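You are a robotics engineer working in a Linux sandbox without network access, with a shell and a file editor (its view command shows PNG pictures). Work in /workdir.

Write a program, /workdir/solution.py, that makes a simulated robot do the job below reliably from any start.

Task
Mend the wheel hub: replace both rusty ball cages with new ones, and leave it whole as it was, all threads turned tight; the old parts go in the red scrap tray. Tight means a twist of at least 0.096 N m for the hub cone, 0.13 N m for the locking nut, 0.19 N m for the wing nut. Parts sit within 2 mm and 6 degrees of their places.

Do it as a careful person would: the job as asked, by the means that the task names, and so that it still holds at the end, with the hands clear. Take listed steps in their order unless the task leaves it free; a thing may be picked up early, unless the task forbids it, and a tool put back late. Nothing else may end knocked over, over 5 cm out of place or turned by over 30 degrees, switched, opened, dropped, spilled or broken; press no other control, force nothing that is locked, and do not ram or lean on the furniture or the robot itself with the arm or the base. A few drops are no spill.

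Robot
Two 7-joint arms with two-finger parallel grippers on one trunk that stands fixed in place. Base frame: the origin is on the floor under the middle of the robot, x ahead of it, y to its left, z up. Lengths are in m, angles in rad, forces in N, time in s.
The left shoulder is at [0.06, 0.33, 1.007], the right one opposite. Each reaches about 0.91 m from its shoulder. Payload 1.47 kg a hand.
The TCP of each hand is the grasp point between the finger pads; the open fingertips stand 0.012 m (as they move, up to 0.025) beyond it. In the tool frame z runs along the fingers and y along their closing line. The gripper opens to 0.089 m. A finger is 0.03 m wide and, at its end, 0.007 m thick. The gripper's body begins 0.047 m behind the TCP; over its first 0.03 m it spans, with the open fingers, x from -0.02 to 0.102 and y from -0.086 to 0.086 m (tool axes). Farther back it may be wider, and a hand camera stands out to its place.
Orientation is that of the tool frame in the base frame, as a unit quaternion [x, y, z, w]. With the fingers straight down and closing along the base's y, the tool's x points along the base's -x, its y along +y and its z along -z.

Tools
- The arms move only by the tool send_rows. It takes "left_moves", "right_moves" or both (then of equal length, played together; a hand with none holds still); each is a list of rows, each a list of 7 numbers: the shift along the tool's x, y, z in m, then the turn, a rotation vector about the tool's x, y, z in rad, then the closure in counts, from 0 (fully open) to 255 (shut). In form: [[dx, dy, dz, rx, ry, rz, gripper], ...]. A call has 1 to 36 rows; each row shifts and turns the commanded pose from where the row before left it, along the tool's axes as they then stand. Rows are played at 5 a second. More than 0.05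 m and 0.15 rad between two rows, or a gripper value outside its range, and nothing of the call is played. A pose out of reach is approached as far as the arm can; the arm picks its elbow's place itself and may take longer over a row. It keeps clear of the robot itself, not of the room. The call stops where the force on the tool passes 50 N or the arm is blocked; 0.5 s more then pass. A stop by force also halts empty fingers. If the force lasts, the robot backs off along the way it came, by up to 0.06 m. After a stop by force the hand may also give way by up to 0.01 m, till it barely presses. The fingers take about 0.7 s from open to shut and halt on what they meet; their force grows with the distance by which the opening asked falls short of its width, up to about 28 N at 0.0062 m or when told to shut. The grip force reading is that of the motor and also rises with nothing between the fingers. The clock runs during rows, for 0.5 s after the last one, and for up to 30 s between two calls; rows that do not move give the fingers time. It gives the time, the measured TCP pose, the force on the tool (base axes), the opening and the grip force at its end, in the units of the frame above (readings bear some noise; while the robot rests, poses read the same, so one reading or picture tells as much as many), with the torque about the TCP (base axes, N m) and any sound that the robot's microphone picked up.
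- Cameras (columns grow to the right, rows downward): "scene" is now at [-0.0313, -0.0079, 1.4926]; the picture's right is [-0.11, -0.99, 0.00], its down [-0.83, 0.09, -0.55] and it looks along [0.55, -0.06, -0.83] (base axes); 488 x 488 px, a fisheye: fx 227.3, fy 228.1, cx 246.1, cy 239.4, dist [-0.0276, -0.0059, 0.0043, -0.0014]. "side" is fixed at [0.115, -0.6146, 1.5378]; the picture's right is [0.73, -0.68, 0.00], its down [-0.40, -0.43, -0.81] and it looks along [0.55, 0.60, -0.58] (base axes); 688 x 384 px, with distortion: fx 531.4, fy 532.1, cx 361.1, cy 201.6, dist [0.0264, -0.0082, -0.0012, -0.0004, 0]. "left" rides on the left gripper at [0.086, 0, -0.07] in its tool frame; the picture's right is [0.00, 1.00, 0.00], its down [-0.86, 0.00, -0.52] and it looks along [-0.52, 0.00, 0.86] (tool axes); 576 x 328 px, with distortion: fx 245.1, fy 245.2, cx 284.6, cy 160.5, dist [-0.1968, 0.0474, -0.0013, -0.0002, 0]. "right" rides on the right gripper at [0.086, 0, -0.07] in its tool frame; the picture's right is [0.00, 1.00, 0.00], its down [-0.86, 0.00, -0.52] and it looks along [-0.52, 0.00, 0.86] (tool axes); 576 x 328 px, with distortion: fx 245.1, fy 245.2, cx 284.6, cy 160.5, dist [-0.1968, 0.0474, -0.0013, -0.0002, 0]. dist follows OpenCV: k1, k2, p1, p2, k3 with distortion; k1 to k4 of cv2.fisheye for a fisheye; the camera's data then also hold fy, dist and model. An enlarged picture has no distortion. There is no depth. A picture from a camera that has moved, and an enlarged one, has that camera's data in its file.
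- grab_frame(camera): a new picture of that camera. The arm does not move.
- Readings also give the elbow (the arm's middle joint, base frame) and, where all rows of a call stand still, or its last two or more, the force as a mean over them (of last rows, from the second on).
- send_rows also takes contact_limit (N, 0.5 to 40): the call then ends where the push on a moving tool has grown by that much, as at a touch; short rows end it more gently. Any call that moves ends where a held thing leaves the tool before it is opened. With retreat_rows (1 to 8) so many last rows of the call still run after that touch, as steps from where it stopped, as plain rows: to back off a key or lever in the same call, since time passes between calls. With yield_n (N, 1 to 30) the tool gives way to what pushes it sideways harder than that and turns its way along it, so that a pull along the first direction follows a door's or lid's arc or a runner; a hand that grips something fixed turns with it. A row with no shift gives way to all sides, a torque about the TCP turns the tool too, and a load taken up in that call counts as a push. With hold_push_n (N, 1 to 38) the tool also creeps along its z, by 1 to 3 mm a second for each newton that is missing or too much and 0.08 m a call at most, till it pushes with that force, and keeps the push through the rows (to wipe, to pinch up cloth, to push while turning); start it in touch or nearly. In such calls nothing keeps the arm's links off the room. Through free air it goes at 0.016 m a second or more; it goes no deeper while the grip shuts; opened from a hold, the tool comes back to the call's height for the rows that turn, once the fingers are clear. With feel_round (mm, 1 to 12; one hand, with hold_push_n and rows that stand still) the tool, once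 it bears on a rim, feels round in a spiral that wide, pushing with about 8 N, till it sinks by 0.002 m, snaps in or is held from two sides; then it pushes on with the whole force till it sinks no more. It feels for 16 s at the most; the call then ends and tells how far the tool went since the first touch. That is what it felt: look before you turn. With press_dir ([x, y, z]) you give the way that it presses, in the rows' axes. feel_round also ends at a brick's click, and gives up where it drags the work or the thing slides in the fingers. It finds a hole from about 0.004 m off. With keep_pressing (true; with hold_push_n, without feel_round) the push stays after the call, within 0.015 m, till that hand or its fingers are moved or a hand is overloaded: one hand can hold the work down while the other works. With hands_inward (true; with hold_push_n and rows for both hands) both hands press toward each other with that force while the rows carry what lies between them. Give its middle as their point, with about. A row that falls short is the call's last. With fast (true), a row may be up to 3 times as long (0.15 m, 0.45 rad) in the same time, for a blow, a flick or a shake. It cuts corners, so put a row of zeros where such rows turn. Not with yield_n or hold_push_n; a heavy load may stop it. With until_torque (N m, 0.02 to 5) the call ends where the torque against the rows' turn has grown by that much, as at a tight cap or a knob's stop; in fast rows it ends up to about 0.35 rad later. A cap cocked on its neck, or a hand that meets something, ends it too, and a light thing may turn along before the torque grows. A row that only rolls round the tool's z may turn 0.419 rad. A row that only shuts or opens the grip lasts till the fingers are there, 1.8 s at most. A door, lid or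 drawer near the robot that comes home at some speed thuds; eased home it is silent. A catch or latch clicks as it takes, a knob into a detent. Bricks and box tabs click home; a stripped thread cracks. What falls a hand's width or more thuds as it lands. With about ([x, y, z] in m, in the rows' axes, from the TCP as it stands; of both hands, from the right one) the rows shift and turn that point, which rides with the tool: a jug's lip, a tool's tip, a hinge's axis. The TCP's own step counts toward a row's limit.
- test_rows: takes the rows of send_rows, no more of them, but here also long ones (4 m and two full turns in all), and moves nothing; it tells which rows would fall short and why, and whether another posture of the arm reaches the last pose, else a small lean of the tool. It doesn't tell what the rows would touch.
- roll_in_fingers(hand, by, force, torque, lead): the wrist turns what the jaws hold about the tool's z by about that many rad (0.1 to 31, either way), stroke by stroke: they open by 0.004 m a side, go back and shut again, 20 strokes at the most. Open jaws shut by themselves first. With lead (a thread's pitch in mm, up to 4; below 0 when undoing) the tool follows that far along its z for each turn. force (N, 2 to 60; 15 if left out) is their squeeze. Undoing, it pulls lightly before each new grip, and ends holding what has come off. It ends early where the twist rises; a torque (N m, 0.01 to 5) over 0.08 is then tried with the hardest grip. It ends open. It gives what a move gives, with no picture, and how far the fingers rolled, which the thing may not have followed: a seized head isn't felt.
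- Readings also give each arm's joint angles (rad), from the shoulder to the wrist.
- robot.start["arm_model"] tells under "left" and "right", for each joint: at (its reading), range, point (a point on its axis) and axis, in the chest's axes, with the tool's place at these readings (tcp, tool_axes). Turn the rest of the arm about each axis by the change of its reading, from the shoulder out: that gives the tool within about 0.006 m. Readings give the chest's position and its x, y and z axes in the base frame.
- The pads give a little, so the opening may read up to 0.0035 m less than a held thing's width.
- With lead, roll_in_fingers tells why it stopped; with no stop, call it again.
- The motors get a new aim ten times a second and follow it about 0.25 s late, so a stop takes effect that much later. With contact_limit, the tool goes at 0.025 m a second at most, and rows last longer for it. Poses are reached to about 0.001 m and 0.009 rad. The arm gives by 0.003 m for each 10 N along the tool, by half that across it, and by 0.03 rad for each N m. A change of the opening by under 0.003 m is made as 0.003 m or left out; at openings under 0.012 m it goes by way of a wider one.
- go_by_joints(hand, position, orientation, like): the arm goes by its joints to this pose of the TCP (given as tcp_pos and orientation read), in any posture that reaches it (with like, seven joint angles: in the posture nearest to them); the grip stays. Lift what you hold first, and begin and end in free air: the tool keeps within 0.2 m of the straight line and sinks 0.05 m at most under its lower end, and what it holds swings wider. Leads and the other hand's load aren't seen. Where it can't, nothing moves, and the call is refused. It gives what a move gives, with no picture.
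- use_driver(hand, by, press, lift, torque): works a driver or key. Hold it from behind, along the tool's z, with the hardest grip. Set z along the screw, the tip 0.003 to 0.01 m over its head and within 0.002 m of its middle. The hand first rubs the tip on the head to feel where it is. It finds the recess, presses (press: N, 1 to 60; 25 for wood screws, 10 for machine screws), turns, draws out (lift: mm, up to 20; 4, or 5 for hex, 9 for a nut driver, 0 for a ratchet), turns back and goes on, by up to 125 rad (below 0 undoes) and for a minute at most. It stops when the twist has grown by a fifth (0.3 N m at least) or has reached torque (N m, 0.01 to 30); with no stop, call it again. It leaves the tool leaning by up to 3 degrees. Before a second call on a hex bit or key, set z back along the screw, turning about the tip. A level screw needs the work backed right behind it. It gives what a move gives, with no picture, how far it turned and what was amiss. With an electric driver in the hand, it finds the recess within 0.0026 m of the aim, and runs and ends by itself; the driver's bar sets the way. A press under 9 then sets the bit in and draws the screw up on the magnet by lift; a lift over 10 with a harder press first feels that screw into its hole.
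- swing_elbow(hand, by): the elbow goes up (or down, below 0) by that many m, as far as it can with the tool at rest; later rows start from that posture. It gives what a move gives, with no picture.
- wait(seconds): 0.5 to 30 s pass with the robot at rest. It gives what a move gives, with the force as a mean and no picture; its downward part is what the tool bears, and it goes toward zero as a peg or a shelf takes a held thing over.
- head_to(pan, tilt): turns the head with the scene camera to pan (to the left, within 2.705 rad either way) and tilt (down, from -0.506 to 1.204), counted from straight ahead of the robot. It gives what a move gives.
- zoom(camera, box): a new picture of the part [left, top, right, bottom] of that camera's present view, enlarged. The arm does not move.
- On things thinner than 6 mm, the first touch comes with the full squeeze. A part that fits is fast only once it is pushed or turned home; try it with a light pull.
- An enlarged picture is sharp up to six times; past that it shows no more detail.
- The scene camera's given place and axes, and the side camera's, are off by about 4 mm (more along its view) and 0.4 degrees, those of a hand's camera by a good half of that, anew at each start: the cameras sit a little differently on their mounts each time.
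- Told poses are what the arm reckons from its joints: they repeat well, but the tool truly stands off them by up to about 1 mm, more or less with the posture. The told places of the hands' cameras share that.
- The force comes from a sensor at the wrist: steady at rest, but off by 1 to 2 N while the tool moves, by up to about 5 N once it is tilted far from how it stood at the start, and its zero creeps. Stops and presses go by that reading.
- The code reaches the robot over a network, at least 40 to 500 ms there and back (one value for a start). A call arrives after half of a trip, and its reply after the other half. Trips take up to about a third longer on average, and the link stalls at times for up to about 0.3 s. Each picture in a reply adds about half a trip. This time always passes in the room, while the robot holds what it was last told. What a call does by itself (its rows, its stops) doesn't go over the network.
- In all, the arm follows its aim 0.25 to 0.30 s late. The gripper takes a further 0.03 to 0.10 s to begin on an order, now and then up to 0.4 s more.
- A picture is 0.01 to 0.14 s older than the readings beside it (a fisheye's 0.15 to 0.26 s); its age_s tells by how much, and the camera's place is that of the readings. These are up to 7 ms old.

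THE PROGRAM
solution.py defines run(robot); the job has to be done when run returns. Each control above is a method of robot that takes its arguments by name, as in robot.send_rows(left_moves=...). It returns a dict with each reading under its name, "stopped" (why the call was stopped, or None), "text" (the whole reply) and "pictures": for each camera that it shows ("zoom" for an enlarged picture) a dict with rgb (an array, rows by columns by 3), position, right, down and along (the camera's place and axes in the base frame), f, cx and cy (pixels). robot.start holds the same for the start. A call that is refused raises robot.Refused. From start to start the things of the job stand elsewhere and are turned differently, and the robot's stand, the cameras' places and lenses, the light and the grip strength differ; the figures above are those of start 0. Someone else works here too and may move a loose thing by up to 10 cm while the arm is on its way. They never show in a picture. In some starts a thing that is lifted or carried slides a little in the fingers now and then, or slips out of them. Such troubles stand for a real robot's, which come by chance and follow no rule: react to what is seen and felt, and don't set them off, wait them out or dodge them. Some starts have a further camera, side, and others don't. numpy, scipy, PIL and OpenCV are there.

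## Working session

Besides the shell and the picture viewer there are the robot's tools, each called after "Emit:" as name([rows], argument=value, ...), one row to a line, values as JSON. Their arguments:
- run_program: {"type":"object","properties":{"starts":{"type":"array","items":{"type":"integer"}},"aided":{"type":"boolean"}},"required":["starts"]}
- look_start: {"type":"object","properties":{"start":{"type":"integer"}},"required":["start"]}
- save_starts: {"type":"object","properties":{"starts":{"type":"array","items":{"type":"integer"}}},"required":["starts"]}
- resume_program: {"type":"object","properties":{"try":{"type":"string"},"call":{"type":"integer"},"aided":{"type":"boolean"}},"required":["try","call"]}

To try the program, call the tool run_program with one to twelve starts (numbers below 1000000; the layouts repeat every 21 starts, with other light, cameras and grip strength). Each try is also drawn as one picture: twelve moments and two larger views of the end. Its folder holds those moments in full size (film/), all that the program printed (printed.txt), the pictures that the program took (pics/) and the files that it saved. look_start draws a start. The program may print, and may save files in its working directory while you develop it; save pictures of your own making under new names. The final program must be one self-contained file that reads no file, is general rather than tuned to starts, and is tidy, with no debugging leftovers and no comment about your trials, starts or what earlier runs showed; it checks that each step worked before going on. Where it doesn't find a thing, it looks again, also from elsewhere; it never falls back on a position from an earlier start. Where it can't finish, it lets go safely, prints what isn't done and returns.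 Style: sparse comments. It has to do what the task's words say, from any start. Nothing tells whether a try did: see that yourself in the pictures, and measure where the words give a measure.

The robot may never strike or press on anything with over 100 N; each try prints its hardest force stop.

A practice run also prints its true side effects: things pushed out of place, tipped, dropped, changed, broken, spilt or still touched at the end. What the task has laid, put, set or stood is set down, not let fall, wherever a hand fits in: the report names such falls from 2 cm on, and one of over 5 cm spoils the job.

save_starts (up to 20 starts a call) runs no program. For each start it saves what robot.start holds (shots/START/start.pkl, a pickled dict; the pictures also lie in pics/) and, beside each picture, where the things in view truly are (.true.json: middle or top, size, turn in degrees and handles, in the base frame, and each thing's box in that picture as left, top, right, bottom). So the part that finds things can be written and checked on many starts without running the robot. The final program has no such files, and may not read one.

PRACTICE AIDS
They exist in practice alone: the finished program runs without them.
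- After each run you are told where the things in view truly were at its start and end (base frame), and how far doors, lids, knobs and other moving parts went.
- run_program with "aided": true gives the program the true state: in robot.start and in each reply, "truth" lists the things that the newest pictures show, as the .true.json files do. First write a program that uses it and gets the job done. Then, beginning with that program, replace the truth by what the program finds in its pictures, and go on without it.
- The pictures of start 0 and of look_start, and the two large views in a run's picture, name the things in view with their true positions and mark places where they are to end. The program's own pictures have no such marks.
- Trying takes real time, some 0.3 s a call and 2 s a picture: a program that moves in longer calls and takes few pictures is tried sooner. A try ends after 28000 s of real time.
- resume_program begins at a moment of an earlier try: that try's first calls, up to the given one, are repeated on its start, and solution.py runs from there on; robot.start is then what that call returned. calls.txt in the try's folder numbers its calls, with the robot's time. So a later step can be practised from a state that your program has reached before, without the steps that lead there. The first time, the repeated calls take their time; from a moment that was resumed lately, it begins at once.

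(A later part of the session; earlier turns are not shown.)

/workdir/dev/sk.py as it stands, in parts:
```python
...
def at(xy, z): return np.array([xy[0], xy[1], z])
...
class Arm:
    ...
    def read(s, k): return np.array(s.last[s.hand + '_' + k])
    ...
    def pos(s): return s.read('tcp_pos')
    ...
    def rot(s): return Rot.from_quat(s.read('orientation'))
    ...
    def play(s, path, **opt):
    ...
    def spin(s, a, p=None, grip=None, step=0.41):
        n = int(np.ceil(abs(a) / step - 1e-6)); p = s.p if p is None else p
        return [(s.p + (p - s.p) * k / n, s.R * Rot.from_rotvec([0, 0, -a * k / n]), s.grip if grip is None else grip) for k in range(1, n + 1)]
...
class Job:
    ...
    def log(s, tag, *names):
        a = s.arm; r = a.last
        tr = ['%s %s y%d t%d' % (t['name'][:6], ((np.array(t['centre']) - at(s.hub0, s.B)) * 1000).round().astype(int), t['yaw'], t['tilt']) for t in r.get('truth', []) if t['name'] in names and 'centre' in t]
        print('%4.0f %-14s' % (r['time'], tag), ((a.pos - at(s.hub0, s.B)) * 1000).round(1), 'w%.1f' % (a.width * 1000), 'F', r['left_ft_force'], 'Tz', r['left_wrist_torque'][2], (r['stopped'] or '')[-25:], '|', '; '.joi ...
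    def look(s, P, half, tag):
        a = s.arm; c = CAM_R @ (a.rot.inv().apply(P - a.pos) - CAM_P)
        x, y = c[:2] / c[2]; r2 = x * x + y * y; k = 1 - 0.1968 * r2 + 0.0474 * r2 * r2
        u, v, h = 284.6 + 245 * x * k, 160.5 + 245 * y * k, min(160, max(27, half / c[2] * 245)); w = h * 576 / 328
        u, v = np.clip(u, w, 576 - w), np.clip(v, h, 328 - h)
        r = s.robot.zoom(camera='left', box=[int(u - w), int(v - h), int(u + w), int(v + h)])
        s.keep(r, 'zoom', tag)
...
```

Emit:
resume_program(try="014_start0", call=171, aided=true)

```text
start 0: the program ran to its end; ended at 708 s after 239 calls; force stops 0; side effects: none; picture: runs/016_start0/film.png
truly, at the start (base frame, m): new ball cage middle [0.545, 0.0, 0.774], turned -90.0 degrees; hub shell middle [0.65, 0.15, 0.85], turned -90.0 degrees; new ball cage middle [0.545, -0.06, 0.774], turned -90.0 degrees; dust shield middle [0.65, 0.15, 0.898], turned -90.0 degrees; locking nut middle [0.65, 0.15, 0.909], turned -90.0 degrees; wing nut middle [0.65, 0.15, 0.925], turned -90.0 degrees; red scrap tray top [0.653, -0.016, 0.763], turned -19.0 degrees; red scrap tray middle [0.653, -0.016, 0.771], turned -19.0 degrees
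truly, at the end (base frame, m): new ball cage middle [0.545, -0.01, 0.77], turned -115.0 degrees; hub shell middle [0.649, 0.15, 0.85], turned -92.0 degrees; dust shield middle [0.65, 0.15, 0.898], turned -96.0 degrees; locking nut middle [0.65, 0.15, 0.909], turned 169.0 degrees; wing nut middle [0.65, 0.15, 0.927], turned -164.0 degrees; rusty ball cage middle [0.645, 0.006, 0.766], turned -102.0 degrees; rusty ball cage middle [0.648, -0.033, 0.766], turned -105.0 degrees; red scrap tray top [0.652, -0.014, 0.763], turned -19.0 degrees; hub board middle [0.61, 0.15, 0.767], turned -90.0 degrees; axle jig middle [0.65, 0.15, 0.848], turned -90.0 degrees; red scrap tray middle [0.652, -0.014, 0.771], turned -19.0 degrees; spare pedal middle [0.53, -0.556, 0.761], turned -4.0 degrees; spare pedal platform middle [0.526, -0.611, 0.761], turned to 0.0 degrees (shut 0.0, open 360.0)
truly, parts that move: pliers handle turns from -6 (shut) to 32 (open) degrees: -0 at the start, -0 to -0 on the way, -0 at the end; third length of chain turns from -100 (shut) to 100 (open) degrees: -0 at the start, -0 to -0 on the way, -0 at the end; second length of chain turns from -100 (shut) to 100 (open) degrees: -0 at the start, -0 to -0 on the way, -0 at the end; fourth length of chain turns from -100 (shut) to 100 (open) degrees: 0 at the start, 0 to 0 on the way, 0 at the end; derailleur cage turns from 0 (shut) to 70 (open) degrees: -0 at the start, -0 to -0 on the way, -0 at the end; fifth length of chain turns from -100 (shut) to 100 (open) degrees: -0 at the start, -0 to -0 on the way, -0 at the end; spare pedal platform turns from 0 (shut) to 360 (open) degrees: 0 at the start, 0 to 0 on the way, 0 at the end
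 [0.1, -0.2, -0.2] Tz 0.02  | lockin [-115    0    4] y-144 t0
 543 above 2        [  0.    0.1 207.4] w16.8 F [-0.1, -0.1, -0.4] Tz 0.01  | lockin [  0   0 185] y163 t0
 548 seated -0.4    [  0.1   0.  178.2] w16.8 F [0.3, -0.1, -0.1] Tz 0.0 far along as the tool got | lockin [  0   0 156] y163 t0
 552  turn 0        [  0.   -0.2 177.7] w16.8 F [-0.3, -0.2, 2.9] Tz 0.04  | lockin [  0   0 155] y-137 t0
 562  turn 1        [ -0.5  -0.1 177.4] w16.8 F [0.4, -2.6, 2.3] Tz 0.04  | lockin [  0   0 154] y-77 t0
 570  turn 2        [ -0.5   0.  176.6] w16.8 F [-0.3, -2.4, 0.0] Tz 0.01  | lockin [  0   0 153] y-17 t0
 610  turn 7        [ -0.3   0.6 173.3] w16.8 F [0.1, 0.8, -0.1] Tz -0.05 e is now the measured one | lockin [  0   0 150] y-164 t0
 610  k=7 dz=0.7    [ -0.3   0.6 173.3] w16.8 F [0.1, 0.8, -0.1] Tz -0.05 e is now the measured one | lockin [  0   0 150] y-164 t0
     torques [0.17, 0.2, 0.2, 0.19, 0.23]
 615  tight         [  0.1   0.7 173.3] w17.2 F [0.1, -0.1, -0.3] Tz 0.23  | lockin [  0   0 150] y169 t0
 618  done          [ -0.1   0.6 219.9] w30.4 F [0.0, 0.4, -1.0] Tz 0.01  | lockin [  0   0 150] y169 t0
 623 fetch          [-115.6   58.3   70.7] w33.2 F [0.0, 0.0, 0.1] Tz 0.01  | wing n [-115   59   11] y169 t0
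 628 grip           [-115.6   59.    25.3] w18.4 F [0.1, -0.4, 0.4] Tz 0.01  | wing n [-115   59   12] y169 t0
 636 above 0        [  0.3   0.1 206.3] w18.4 F [0.0, -0.1, -0.2] Tz 0.02  | wing n [  0   0 194] y57 t0
 641 seated -0.9    [  0.    0.3 184.4] w18.4 F [-0.1, 0.5, -0.1] Tz 0.02 far along as the tool got | wing n [  0   0 172] y57 t0
 645  turn 0        [ -0.1  -0.2 183.7] w18.4 F [0.1, 0.5, 2.3] Tz 0.07  | wing n [  0   0 171] y-123 t0
 653  turn 1        [  0.1   0.4 182.7] w18.4 F [0.2, 2.1, 1.8] Tz 0.06  | wing n [  0   0 171] y58 t0
 661  turn 2        [  0.1   0.3 181.7] w18.4 F [0.2, 2.5, -0.4] Tz 0.05  | wing n [  0   0 170] y-122 t0
 690  turn 6        [ -0.2   0.3 178.4] w18.4 F [0.3, 1.3, -0.1] Tz -0.02 e is now the measured one | wing n [  0   0 168] y-84 t0
 690  k=6 dz=-0.9   [ -0.2   0.3 178.4] w18.4 F [0.3, 1.3, -0.1] Tz -0.02 e is now the measured one | wing n [  0   0 168] y-84 t0
     torques [0.07, 0.05, 0.04, 0.06, 0.04, 0.04, 0.05, 0.04, 0.06, 0.08, 0.08, 0.07, 0.07, 0.06]
 704  tight         [  0.3   0.2 178.2] w18.4 F [3.4, -0.9, 0.1] Tz 0.06  | wing n [  0   0 168] y-164 t0
 706  done          [  0.    0.3 219.3] w32.4 F [0.1, 0.0, -0.8] Tz 0.02  | wing n [  0   0 168] y-164 t0
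real 631.5787913799286
```

```bash
cd /workdir && cut -c1-200 runs/016_start0/printed.txt | head -75; ls runs/016_start0
```

```text
 322 grip shell     [ -6.7  -0.5 126.8] w51.6 F [-0.8, -1.1, 0.4] Tz 0.11  | hub sh [ 0  0 91] y-90 t0
 328 held           [ -6.5  -0.6 262.2] w51.6 F [-0.3, -1.0, -0.5] Tz 0.09  | hub sh [  0   0 227] y-90 t1
 331 over           [-36.2 279.7  84.4] w51.6 F [-0.5, 0.1, -0.2] Tz -0.01  | hub sh [-30 282  49] y-75 t1
 334 set -0.6       [-36.7 280.2  71.8] w51.6 F [-0.6, -0.6, 0.6] Tz 0.05 far along as the tool got | hub sh [-31 282  36] y-75 t1
 336 parked         [-37.4 279.5 101.8] w63.6 F [-1.1, -0.9, 1.1] Tz 0.04  | hub sh [-31 283  36] y-75 t0
 343 down           [-9.3 -0.5 72.5] w39.6 F [-1.0, -1.1, 0.2] Tz 0.1  | 
 346 grip lower     [-8.9 -0.2 71.9] w26.0 F [-0.4, -1.1, 0.5] Tz 0.11  | rusty  [ 0  0 55] y-90 t0; rusty  [  -1 -186    7] y-105 t0
 353 held           [ -9.2   0.3 207.9] w26.0 F [-0.5, -1.1, 0.1] Tz 0.1  | rusty  [  0   0 191] y-90 t0; rusty  [  -1 -186    7] y-105 t0
 355 tray           [  -6.2 -144.   113.9] w26.0 F [-0.8, -0.3, 0.6] Tz 0.02  | rusty  [  -3 -145   94] y-102 t18; rusty  [  -1 -186    7] y-105 t0; red sc [   2 -168   12] y-19 t0
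 360 in tray        [  -7.3 -146.2   32.8] w26.0 F [-0.6, -0.3, 2.8] Tz 0.05  | rusty  [  -4 -147   14] y-102 t18; rusty  [  -1 -186    7] y-105 t0
 363 left           [  -6.8 -146.6  101.4] w35.6 F [-0.1, -0.8, 0.2] Tz 0.04  | rusty  [  -5 -144    7] y-102 t0; rusty  [  -2 -183    7] y-105 t0
 368 new            [-114.4 -207.9   77.2] w39.2 F [-0.4, -0.8, 0.3] Tz 0.09  | new ba [-105 -150   15] y-90 t0; new ba [-105 -210   15] y-90 t0
 371 down           [-113.3 -208.4   33.3] w39.2 F [-0.4, -1.2, 0.6] Tz 0.12  | 
 374 grip new       [-113.9 -207.7   31.7] w25.2 F [-0.6, -1.3, 0.1] Tz 0.14  | new ba [-105 -150   15] y-90 t0; new ba [-105 -210   15] y-90 t0
 380 above 1        [ -8.9   0.2 200.9] w25.2 F [-0.4, -0.5, 0.6] Tz 0.06  | new ba [-105 -150   15] y-90 t0; new ba [  0   0 184] y-74 t0
 390 seated -0.5    [-9.2 -0.5 71.6] w25.2 F [-0.3, -0.6, 0.8] Tz 0.06 far along as the tool got | new ba [-105 -150   15] y-90 t0; new ba [ 0 -1 55] y-74 t0
 392 lower new      [ -9.1   0.1 112. ] w39.2 F [-0.3, -0.9, 0.3] Tz 0.09  | new ba [-105 -150   15] y-90 t0; new ba [ 0 -1 55] y-74 t0
 395 fetch          [-36.6 280.4 116.9] w65.2 F [-0.5, -0.1, 0.3] Tz 0.01  | hub sh [-31 283  36] y-75 t0
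 401 grip           [-36.9 280.1  72.3] w51.6 F [-0.4, -0.6, 0.6] Tz 0.06  | hub sh [-30 282  36] y-75 t0
 408 above 1        [ -6.9   0.1 253.1] w51.6 F [-0.8, -0.7, -0.3] Tz 0.08  | hub sh [  0   0 217] y-92 t0
 417 seated 0.3     [ -6.7  -0.2 127.6] w51.6 F [-0.3, -0.9, 0.9] Tz 0.1 far along as the tool got | hub sh [ 0  0 91] y-92 t0
 420 shell on       [ -7.4   0.3 220. ] w65.6 F [-0.6, -0.8, 0.5] Tz 0.07  | new ba [-105 -150   15] y-90 t0; hub sh [-1  0 91] y-92 t0; new ba [ 0  0 55] y-74 t0
 422 new            [-105.8 -149.3   84.5] w39.6 F [0.2, -0.2, 0.0] Tz 0.0  | new ba [-105 -150   15] y-90 t0; new ba [ 0  0 55] y-74 t0
 430 grip new       [-103.3 -151.    45.4] w0.0 F [-0.6, 0.4, 7.4] Tz -0.01  | new ba [-105 -160   18] y-104 t0; new ba [ 0  0 55] y-74 t0
 440 above 3        [ -0.3  -0.1 214.7] w0.0 F [0.1, 0.3, 0.2] Tz 0.01  | new ba [-105 -160   11] y-115 t55; new ba [ 0  0 55] y-74 t0
 443 seated 44.8    [ -0.2  -0.1 202.2] w0.0 F [-0.3, 0.1, 0.9] Tz 0.02 far along as the tool got | new ba [-105 -160   11] y-115 t55; new ba [ 0  0 55] y-74 t0
 446 upper new      [ -0.7  -0.1 218.9] w40.0 F [0.1, 0.3, 0.0] Tz 0.0  | new ba [-105 -160   11] y-115 t55; new ba [ 0  0 55] y-74 t0
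 448 fetch          [-35.6 200.   80.2] w30.8 F [-0.3, 0.2, 0.7] Tz 0.01  | hub co [-35 199   7] y-7 t0
 455 grip           [-34.9 198.9  34.3] w16.8 F [-0.1, 0.0, 0.0] Tz 0.01  | hub co [-35 199   7] y-7 t0
 464 above 0        [ -0.2   0.1 215. ] w16.8 F [-0.3, 0.0, 0.0] Tz 0.02  | hub co [  0   0 188] y-77 t0
 470 seated -3.0    [ -0.2   0.2 165.3] w16.8 F [-0.3, 0.0, 0.0] Tz 0.01 far along as the tool got | hub co [  0   0 138] y-77 t0
 475  turn 0        [ -0.2  -0.1 164.5] w16.8 F [-0.2, -2.1, 2.5] Tz 0.03  | hub co [  0   0 137] y-17 t0
 484  turn 1        [  0.1  -0.1 164. ] w16.8 F [-0.7, 0.2, 3.3] Tz 0.03  | hub co [  0   0 136] y43 t0
 493  turn 2        [  0.2  -0.1 162.7] w17.2 F [0.1, 0.2, 0.0] Tz 0.02  | hub co [  0   0 135] y103 t0
 500  turn 3        [ -0.3   0.3 162.2] w17.2 F [-0.5, -0.1, 0.2] Tz -0.08 e is now the measured one | hub co [  0   0 135] y-71 t0
 500  k=3 dz=-0.1   [ -0.3   0.3 162.2] w17.2 F [-0.5, -0.1, 0.2] Tz -0.08 e is now the measured one | hub co [  0   0 135] y-71 t0
     torques [0.17, 0.42]
 502  tight         [ -0.2   0.3 162.2] w17.6 F [-0.1, -0.2, -0.1] Tz 0.42  | hub co [  0   0 135] y-79 t0
 504  done          [  0.   -0.3 220.2] w30.4 F [-0.2, 0.1, -0.2] Tz 0.01  | hub co [  0   0 135] y-78 t0
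 509 fetch          [-114.7  -60.5   72. ] w47.6 F [0.0, -0.2, -0.3] Tz 0.01  | dust s [-114  -60    6] y-90 t0
 514 grip           [-114.9  -60.4   26.4] w34.8 F [-0.3, 0.4, 0.1] Tz 0.01  | dust s [-114  -61    6] y-90 t0
 518 above 0        [  0.3  -0.2 207.3] w34.8 F [-0.1, -0.3, 0.0] Tz 0.02  | dust s [  1   0 188] y-90 t0
 521 seated 34.5    [ -0.4  -0.5 193.9] w34.8 F [-0.7, 0.3, -0.1] Tz 0.02 far along as the tool got | dust s [  1   0 174] y-90 t1
 526 fetch          [-114.9    0.    72.1] w30.8 F [0.0, 0.0, 0.1] Tz 0.02  | lockin [-115    0    4] y-144 t0
 533 grip           [-115.1   -0.4   26.6] w16.8 F [0.1, -0.2, -0.2] Tz 0.02  | lockin [-115    0    4] y-144 t0
 543 above 2        [  0.    0.1 207.4] w16.8 F [-0.1, -0.1, -0.4] Tz 0.01  | lockin [  0   0 185] y163 t0
 548 seated -0.4    [  0.1   0.  178.2] w16.8 F [0.3, -0.1, -0.1] Tz 0.0 far along as the tool got | lockin [  0   0 156] y163 t0
 552  turn 0        [  0.   -0.2 177.7] w16.8 F [-0.3, -0.2, 2.9] Tz 0.04  | lockin [  0   0 155] y-137 t0
 562  turn 1        [ -0.5  -0.1 177.4] w16.8 F [0.4, -2.6, 2.3] Tz 0.04  | lockin [  0   0 154] y-77 t0
 570  turn 2        [ -0.5   0.  176.6] w16.8 F [-0.3, -2.4, 0.0] Tz 0.01  | lockin [  0   0 153] y-17 t0
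 610  turn 7        [ -0.3   0.6 173.3] w16.8 F [0.1, 0.8, -0.1] Tz -0.05 e is now the measured one | lockin [  0   0 150] y-164 t0
 610  k=7 dz=0.7    [ -0.3   0.6 173.3] w16.8 F [0.1, 0.8, -0.1] Tz -0.05 e is now the measured one | lockin [  0   0 150] y-164 t0
     torques [0.17, 0.2, 0.2, 0.19, 0.23]
 615  tight         [  0.1   0.7 173.3] w17.2 F [0.1, -0.1, -0.3] Tz 0.23  | lockin [  0   0 150] y169 t0
 618  done          [ -0.1   0.6 219.9] w30.4 F [0.0, 0.4, -1.0] Tz 0.01  | lockin [  0   0 150] y169 t0
 623 fetch          [-115.6   58.3   70.7] w33.2 F [0.0, 0.0, 0.1] Tz 0.01  | wing n [-115   59   11] y169 t0
 628 grip           [-115.6   59.    25.3] w18.4 F [0.1, -0.4, 0.4] Tz 0.01  | wing n [-115   59   12] y169 t0
 636 above 0        [  0.3   0.1 206.3] w18.4 F [0.0, -0.1, -0.2] Tz 0.02  | wing n [  0   0 194] y57 t0
 641 seated -0.9    [  0.    0.3 184.4] w18.4 F [-0.1, 0.5, -0.1] Tz 0.02 far along as the tool got | wing n [  0   0 172] y57 t0
 645  turn 0        [ -0.1  -0.2 183.7] w18.4 F [0.1, 0.5, 2.3] Tz 0.07  | wing n [  0   0 171] y-123 t0
 653  turn 1        [  0.1   0.4 182.7] w18.4 F [0.2, 2.1, 1.8] Tz 0.06  | wing n [  0   0 171] y58 t0
 661  turn 2        [  0.1   0.3 181.7] w18.4 F [0.2, 2.5, -0.4] Tz 0.05  | wing n [  0   0 170] y-122 t0
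 690  turn 6        [ -0.2   0.3 178.4] w18.4 F [0.3, 1.3, -0.1] Tz -0.02 e is now the measured one | wing n [  0   0 168] y-84 t0
 690  k=6 dz=-0.9   [ -0.2   0.3 178.4] w18.4 F [0.3, 1.3, -0.1] Tz -0.02 e is now the measured one | wing n [  0   0 168] y-84 t0
     torques [0.07, 0.05, 0.04, 0.06, 0.04, 0.04, 0.05, 0.04, 0.06, 0.08, 0.08, 0.07, 0.07, 0.06]
 704  tight         [  0.3   0.2 178.2] w18.4 F [3.4, -0.9, 0.1] Tz 0.06  | wing n [  0   0 168] y-164 t0
 706  done          [  0.    0.3 219.3] w32.4 F [0.1, 0.0, -0.8] Tz 0.02  | wing n [  0   0 168] y-164 t0
real 631.5787913799286
calls.txt
film
film.png
p00_shell.pkl
p01_held_hub .pkl
p02_parked_hub .pkl
p03_lower.pkl
p04_held_rusty.pkl
p05_tray.pkl
p06_tray_after.pkl
p07_bare.pkl
p08_new0.pkl
p09_onto_new .pkl
p10_lower_new.pkl
p11_fetch_hub .pkl
p12_onto_hub .pkl
p13_shell_on.pkl
p14_new1.pkl
p15_onto_new .pkl
p16_upper_new.pkl
p17_fetch_hub .pkl
p18_onto_hub .pkl
p19_done_hub .pkl
p20_fetch_dust.pkl
p21_onto_dust.pkl
p22_fetch_lock.pkl
p23_onto_lock.pkl
p24_done_lock.pkl
p25_fetch_wing.pkl
p26_onto_wing.pkl
p27_done_wing.pkl
p28_end.pkl
pics
printed.txt
solution.py
```

```bash
cd /workdir && awk '$2>26 && $2<30 || $2>127 && $2<132 || $2>220 && $2<225' runs/008_start0/calls.txt; python3 - <<'E'
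src=open('dev/sk.py').read()
exp='''
def run(robot):
    np.set_printoptions(suppress=True)
    s=Job(robot); a=s.arm; a.grip=255; s.B=B=0.75894
    s.hub0=np.array([0.65,0.15]); s.hub=s.hub0.copy()
    z=a.pos[2]-B
    name='wing nut' if z>0.177 else 'locking nut' if z>0.165 else 'hub cone'
    s.look(at(s.hub,B+z-0.02),0.03,'x'); s.log('start',name)
    def sweep(n,d):
        o=[]
        for k in range(n):
            a.play(a.spin(d,step=0.05))
            t=[t for t in a.last['truth'] if t['name']==name and 'centre' in t][0]
            snd=[l for l in a.last['text'].split('\\n') if not l.startswith(('left_','right_','chest','head','time','truth'))]
            x=a.rot.apply([-1,0,0])
            o.append('%d/%d:%.2f%s'%(np.degrees(np.arctan2(x[1],x[0])),t['yaw'],a.read('wrist_torque')[2],'' if abs(a.width-0.0178)<0.0015 else 'w%.0f'%(a.width*1000)))
            if any('crack' in l for l in snd): o.append(str(snd))
        print(name,' '.join(o),flush=True)
    sweep(24,0.1); sweep(30,-0.1); sweep(6,0.1); sweep(22,-0.05); sweep(14,0.1)
    print(a.last['text'][-600:])
'''
open('solution.py','w').write(src+exp)
E
```

```text
26 26.9 s send_rows
27 28.1 s send_rows
28 29.3 s send_rows
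76 127.2 s send_rows
77 128.4 s send_rows
78 129.4 s send_rows
79 130.6 s send_rows
122 221.0 s send_rows
123 222.2 s send_rows
124 223.2 s send_rows
125 224.4 s send_rows
```

Emit:
resume_program(try="008_start0", call=27, aided=true)

```text
start 0: the program ran to its end; ended at 121 s after 97 calls; force stops 0; side effects: hb wing is still touched; picture: runs/017_start0/film.png
truly, at the start (base frame, m): new ball cage middle [0.545, 0.0, 0.774], turned -90.0 degrees; hub shell middle [0.65, 0.15, 0.85], turned -90.0 degrees; new ball cage middle [0.545, -0.06, 0.774], turned -90.0 degrees; dust shield middle [0.65, 0.15, 0.898], turned -90.0 degrees; locking nut middle [0.65, 0.15, 0.909], turned -90.0 degrees; wing nut middle [0.65, 0.15, 0.925], turned -90.0 degrees; red scrap tray top [0.653, -0.016, 0.763], turned -19.0 degrees; red scrap tray middle [0.653, -0.016, 0.771], turned -19.0 degrees
truly, at the end (base frame, m): new ball cage middle [0.545, 0.0, 0.774], turned -90.0 degrees; hub shell middle [0.65, 0.151, 0.85], turned -124.0 degrees; new ball cage middle [0.545, -0.06, 0.774], turned -90.0 degrees; dust shield middle [0.65, 0.151, 0.898], turned -124.0 degrees; locking nut middle [0.65, 0.151, 0.909], turned -124.0 degrees; wing nut middle [0.65, 0.151, 0.925], turned -96.0 degrees; rusty ball cage middle [0.65, 0.151, 0.886], turned -124.0 degrees; red scrap tray top [0.653, -0.016, 0.763], turned -19.0 degrees; axle jig middle [0.65, 0.151, 0.848], turned -124.0 degrees; hub board middle [0.61, 0.15, 0.767], turned -90.0 degrees; red scrap tray middle [0.653, -0.016, 0.771], turned -19.0 degrees; box spanner middle [0.878, 0.102, 0.767], turned -72.0 degrees; pliers handle middle [0.874, 0.01, 0.755], turned to -0.0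 degrees (shut -6.0, open 32.0); pliers middle [0.866, 0.006, 0.755], turned -90.0 degrees; crank bolt middle [1.011, 0.118, 0.761], turned -90.0 degrees; spare pedal middle [0.53, -0.556, 0.761], turned -4.0 degrees
truly, parts that move: spare pedal platform turns from 0 (shut) to 360 (open) degrees: 0 at the start, 0 to 0 on the way, 0 at the end; pliers handle turns from -6 (shut) to 32 (open) degrees: -0 at the start, -0 to -0 on the way, -0 at the end
  28 start          [ -0.1  -0.1 181.3] w18.8 F [-1.4, -0.1, 0.4] Tz -0.01  | wing n [  0   0 166] y-90 t0
wing nut 95/-90:-0.12 101/-90:-0.09 106/-90:-0.20 112/-90:-0.25 118/-85:-0.34 123/-79:-0.27 129/-73:-0.19 135/-67:-0.12 141/-61:-0.05 147/-56:-0.04 153/-50:-0.04 158/-44:-0.03 164/-39:-0.04 170/-33:-0.02 175/-27:-0.04 -178/-21:-0.04 -172/-16:-0.04 -167/-10:-0.04 -161/-4:-0.03 -155/1:-0.04 -149/7:-0.05 -144/13:-0.03 -138/19:-0.04 -132/24:-0.05
wing nut -138/19:0.04 -143/13:0.02 -149/8:0.03 -155/2:0.04 -161/-4:0.03 -166/-9:0.05 -172/-15:0.01 -178/-21:0.04 175/-27:0.04 170/-32:0.03 164/-38:0.03 158/-44:0.02 153/-49:0.01 147/-55:0.01 141/-61:0.03 136/-66:0.07 130/-67:0.09 124/-71:0.12 119/-74:0.18 113/-78:0.23 107/-80:0.23 102/-80:0.15 96/-80:0.11 90/-80:0.07 84/-80:0.17 79/-80:0.24 73/-83:0.31 67/-89:0.34 63/-91:1.07w20 57/-96:1.11w20
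wing nut 61/-95:-0.15 67/-95:-0.10 72/-95:-0.22 78/-95:-0.21 83/-95:-0.17 89/-95:-0.12
wing nut 87/-96:0.21 84/-96:0.17 81/-96:0.14 78/-96:0.11 76/-96:0.08 73/-96:0.08 70/-96:0.15 67/-96:0.20 64/-96:0.25 62/-96:0.24 59/-96:0.53 57/-96:1.10w20 55/-99:1.13w20 51/-102:1.10w20 49/-104:1.17w20 46/-107:1.00w20 43/-110:1.10w20 39/-114:0.68w20 37/-117:0.93w20 34/-119:0.98w20 32/-122:1.04w20 29/-124:1.05w20
wing nut 32/-124:-0.09 38/-124:-0.08 44/-124:-0.22 49/-124:-0.20 55/-124:-0.10 61/-124:-0.11 66/-124:-0.07 72/-124:-0.18 78/-124:-0.27 83/-119:-0.32 89/-113:-0.28 95/-107:-0.13 101/-102:-0.13 107/-96:-0.05
 [0.915, 0.719, -0.922, 1.374, 0.576, 1.325, -1.293]
left_elbow: [0.2251, 0.184, 1.2071]
right_tcp_pos: [0.3305, -0.4189, 1.1006]
right_orientation: [0.0, 1.0, 0.0, 0.0]
right_ft_force: [-0.1, -0.1, 0.0]
right_wrist_torque: [0.04, 0.0, 0.0]
right_gripper_width: 0.0888
right_grip_force: 0.0
right_joint angles: [0.71, -0.876, -0.588, 2.192, -0.447, 1.717, -2.906]
right_elbow: [-0.071, -0.4811, 1.228]
left joints allow a turn about the tool's z of: [1.92, -4.538]
chest position: [-0.0002, -0.0, 1.0068]
chest axes: [[1.0, 0.0, 0.0], [0.0, 1.0, 0.0], [0.0, 0.0, 1.0]]
head pan, tilt: [-0.112, 0.988]
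```

Emit:
resume_program(try="008_start0", call=78, aided=true)

```text
start 0: the program ran to its end; ended at 222 s after 97 calls; force stops 0; side effects: hb lock is still touched; picture: runs/018_start0/film.png
truly, at the start (base frame, m): new ball cage middle [0.545, 0.0, 0.774], turned -90.0 degrees; hub shell middle [0.65, 0.15, 0.85], turned -90.0 degrees; new ball cage middle [0.545, -0.06, 0.774], turned -90.0 degrees; dust shield middle [0.65, 0.15, 0.898], turned -90.0 degrees; locking nut middle [0.65, 0.15, 0.909], turned -90.0 degrees; wing nut middle [0.65, 0.15, 0.925], turned -90.0 degrees; red scrap tray top [0.653, -0.016, 0.763], turned -19.0 degrees; red scrap tray middle [0.653, -0.016, 0.771], turned -19.0 degrees
truly, at the end (base frame, m): new ball cage middle [0.545, 0.0, 0.774], turned -90.0 degrees; hub shell middle [0.65, 0.15, 0.85], turned -90.0 degrees; new ball cage middle [0.545, -0.06, 0.774], turned -90.0 degrees; dust shield middle [0.65, 0.15, 0.898], turned -28.0 degrees; locking nut middle [0.65, 0.15, 0.909], turned -58.0 degrees; wing nut middle [0.535, 0.209, 0.77], turned 170.0 degrees; rusty ball cage middle [0.65, 0.15, 0.886], turned -90.0 degrees; red scrap tray top [0.653, -0.016, 0.763], turned -19.0 degrees; axle jig middle [0.65, 0.15, 0.848], turned -90.0 degrees; hub board middle [0.61, 0.15, 0.767], turned -90.0 degrees; red scrap tray middle [0.653, -0.016, 0.771], turned -19.0 degrees; box spanner middle [0.878, 0.102, 0.767], turned -72.0 degrees; pliers handle middle [0.874, 0.01, 0.755], turned to -0.0 degrees (shut -6.0, open 32.0); pliers middle [0.866, 0.006, 0.755], turned -90.0 degrees; crank bolt middle [1.011, 0.118, 0.761], turned -90.0 degrees; spare pedal middle [0.53, -0.556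, 0.761], turned -4.0 degrees
truly, parts that move: pliers handle turns from -6 (shut) to 32 (open) degrees: -0 at the start, -0 to -0 on the way, -0 at the end; spare pedal platform turns from 0 (shut) to 360 (open) degrees: 0 at the start, 0 to 0 on the way, 0 at the end
 130 start          [ -0.5  -0.2 171.6] w16.8 F [-0.3, 0.3, 0.1] Tz 0.0  | lockin [  0   0 150] y-90 t0
locking nut 5/-85:-0.21 11/-80:-0.15 16/-74:-0.16 22/-68:-0.13 28/-62:-0.13 33/-57:-0.09 39/-51:-0.09 45/-45:-0.07 51/-39:-0.02 57/-34:-0.03 62/-28:-0.03 68/-22:-0.01 74/-16:0.00 79/-11:-0.01 85/-5:-0.01 91/1:-0.02 97/7:0.01 102/12:-0.01 108/18:0.01 114/24:-0.01 119/29:0.00 125/35:-0.02 131/41:0.01 137/47:0.00
locking nut 131/41:0.02 125/35:0.01 120/30:0.02 114/24:0.00 108/18:0.01 103/13:0.02 97/7:0.02 91/1:0.03 85/-4:0.02 79/-10:0.01 74/-16:0.03 68/-21:0.00 62/-27:0.01 57/-33:0.02 51/-38:0.02 45/-44:0.04 40/-50:0.07 34/-56:0.08 28/-61:0.14 23/-66:0.17 17/-72:0.16 11/-77:0.18 6/-83:0.22 0/-88:0.25 -5/-93:0.25 -11/-99:0.26 -16/-104:0.29 -22/-110:0.30 -27/-115:0.33 -33/-120:0.37
locking nut -29/-120:-0.22 -23/-114:-0.24 -17/-109:-0.23 -11/-103:-0.17 -5/-97:-0.12 0/-91:-0.09
locking nut -2/-93:0.10 -5/-95:0.10 -8/-98:0.12 -11/-101:0.15 -14/-103:0.17 -16/-106:0.20 -19/-109:0.21 -22/-111:0.23 -25/-114:0.24 -28/-117:0.21 -30/-119:0.20 -33/-121:0.34 -36/-123:0.36 -39/-124:0.35 -42/-124:0.30 -45/-124:0.26 -46/-124:0.03 -46/-125:0.07 -46/-125:0.07 -46/-125:0.09 -46/-125:0.08 -46/-125:0.07
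locking nut -40/-125:0.06 -35/-125:-0.10 -30/-121:-0.25 -24/-115:-0.21 -18/-110:-0.20 -12/-104:-0.14 -7/-99:-0.13 -1/-92:-0.09 4/-87:-0.09 10/-81:-0.07 15/-75:-0.09 21/-70:-0.09 27/-64:-0.09 33/-58:-0.09
-0.44, 1.487, 1.944, 1.323, -1.581, 1.953, -1.665]
left_elbow: [0.3439, 0.409, 1.0509]
right_tcp_pos: [0.3305, -0.4188, 1.1006]
right_orientation: [0.0, 1.0, 0.0, 0.0]
right_ft_force: [0.2, -0.3, -0.2]
right_wrist_torque: [0.06, 0.03, 0.0]
right_gripper_width: 0.0888
right_grip_force: 0.1
right_joint angles: [0.71, -0.876, -0.588, 2.192, -0.447, 1.717, -2.906]
right_elbow: [-0.071, -0.481, 1.2282]
left joints allow a turn about the tool's z of: [1.396, -4.712]
chest position: [-0.0002, -0.0, 1.0068]
chest axes: [[1.0, 0.0, 0.0], [0.0, 1.0, 0.0], [0.0, 0.0, 1.0]]
head pan, tilt: [-0.112, 0.988]
```

Emit:
resume_program(try="008_start0", call=124, aided=true)

```text
start 0: the program ran to its end; ended at 316 s after 97 calls; force stops 0; side effects: hb cone is still touched; picture: runs/019_start0/film.png
truly, at the start (base frame, m): new ball cage middle [0.545, 0.0, 0.774], turned -90.0 degrees; hub shell middle [0.65, 0.15, 0.85], turned -90.0 degrees; new ball cage middle [0.545, -0.06, 0.774], turned -90.0 degrees; dust shield middle [0.65, 0.15, 0.898], turned -90.0 degrees; locking nut middle [0.65, 0.15, 0.909], turned -90.0 degrees; wing nut middle [0.65, 0.15, 0.925], turned -90.0 degrees; red scrap tray top [0.653, -0.016, 0.763], turned -19.0 degrees; red scrap tray middle [0.653, -0.016, 0.771], turned -19.0 degrees
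truly, at the end (base frame, m): new ball cage middle [0.545, 0.0, 0.774], turned -90.0 degrees; hub shell middle [0.65, 0.15, 0.85], turned -90.0 degrees; new ball cage middle [0.545, -0.06, 0.774], turned -90.0 degrees; dust shield middle [0.536, 0.09, 0.765], turned -90.0 degrees; hub cone middle [0.65, 0.15, 0.894], turned 3.0 degrees; locking nut middle [0.535, 0.15, 0.763], turned -144.0 degrees; wing nut middle [0.536, 0.209, 0.77], turned 170.0 degrees; rusty ball cage middle [0.65, 0.15, 0.886], turned -90.0 degrees; red scrap tray top [0.653, -0.016, 0.763], turned -19.0 degrees; axle jig middle [0.65, 0.15, 0.848], turned -90.0 degrees; hub board middle [0.61, 0.15, 0.767], turned -90.0 degrees; red scrap tray middle [0.653, -0.016, 0.771], turned -19.0 degrees; box spanner middle [0.878, 0.102, 0.767], turned -72.0 degrees; pliers handle middle [0.874, 0.01, 0.755], turned to -0.0 degrees (shut -6.0, open 32.0); pliers middle [0.866, 0.006, 0.755], turned -90.0 degrees; crank bolt middle [1.011, 0.118, 0.761], turned -90.0 degrees
truly, parts that move: pliers handle turns from -6 (shut) to 32 (open) degrees: -0 at the start, -0 to -0 on the way, -0 at the end; spare pedal platform turns from 0 (shut) to 360 (open) degrees: 0 at the start, 0 to 0 on the way, 0 at the end
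 224 start          [  0.2  -0.1 158.1] w17.2 F [0.6, -1.5, 0.4] Tz 0.0  | hub co [  0   0 135] y-90 t0
hub cone 5/-85:-0.16 11/-79:-0.13 17/-73:-0.09 22/-67:-0.04 28/-62:0.00 34/-56:-0.01 39/-50:-0.01 46/-44:-0.01 51/-39:-0.01 57/-33:-0.01 62/-27:-0.02 68/-22:-0.01 74/-16:-0.01 79/-10:-0.01 85/-4:-0.02 91/1:0.00 97/7:-0.02 102/13:-0.01 108/19:-0.01 114/24:0.00 120/30:-0.01 125/36:-0.02 131/41:-0.02 137/47:0.00
hub cone 131/42:0.02 125/36:0.02 120/30:0.01 114/24:0.00 108/19:0.02 103/13:0.03 97/7:0.02 91/1:0.02 85/-4:0.02 80/-10:0.02 74/-16:0.02 68/-21:0.02 63/-27:0.02 57/-33:0.02 51/-38:0.02 45/-44:0.02 40/-50:0.01 34/-56:0.01 28/-61:0.02 23/-67:0.04 17/-73:0.08 11/-78:0.11 6/-84:0.16 0/-90:0.18 -4/-90:0.41 -10/-90:0.32 -16/-90:0.29 -22/-90:0.24 -28/-90:0.19w20 -34/-90:0.14w20
hub cone -28/-85:-0.17w20 -22/-79:-0.14w20 -17/-73:-0.09w20 -11/-68:-0.04w20 -5/-62:-0.03w20 0/-56:-0.01w20
hub cone -2/-59:0.02w20 -5/-61:0.02w20 -8/-65:0.03w20 -11/-67:0.07w20 -14/-70:0.07w20 -16/-73:0.10w20 -19/-76:0.10w20 -22/-79:0.13w20 -25/-79:0.11w20 -28/-79:0.10 -31/-79:0.06 -34/-79:0.04 -37/-79:0.01 -39/-79:-0.06 -43/-79:-0.10 -46/-78:-0.13 -47/-78:-0.07 -47/-78:-0.08 -47/-78:-0.08 -47/-78:-0.08 -47/-78:-0.08 -47/-78:-0.10
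hub cone -41/-73:-0.10 -35/-67:-0.06 -29/-61:-0.02 -24/-55:-0.02 -18/-49:-0.01 -12/-43:-0.03 -7/-38:-0.03 -1/-32:-0.02 4/-26:-0.01 10/-20:-0.02 15/-15:-0.01 21/-9:-0.02 27/-3:-0.01 32/3:-0.02
, 1.457, 1.866, 1.349, -1.517, 1.88, -1.665]
left_elbow: [0.3399, 0.417, 1.055]
right_tcp_pos: [0.3305, -0.419, 1.1006]
right_orientation: [0.0, 1.0, 0.0, 0.0]
right_ft_force: [0.2, 0.1, 0.0]
right_wrist_torque: [0.0, 0.04, 0.01]
right_gripper_width: 0.0888
right_grip_force: 0.0
right_joint angles: [0.71, -0.876, -0.588, 2.192, -0.447, 1.717, -2.906]
right_elbow: [-0.071, -0.481, 1.2281]
left joints allow a turn about the tool's z of: [1.396, -4.712]
chest position: [-0.0002, -0.0001, 1.0068]
chest axes: [[1.0, 0.0, 0.0], [0.0, 1.0, 0.0001], [0.0, -0.0001, 1.0]]
head pan, tilt: [-0.112, 0.988]
```

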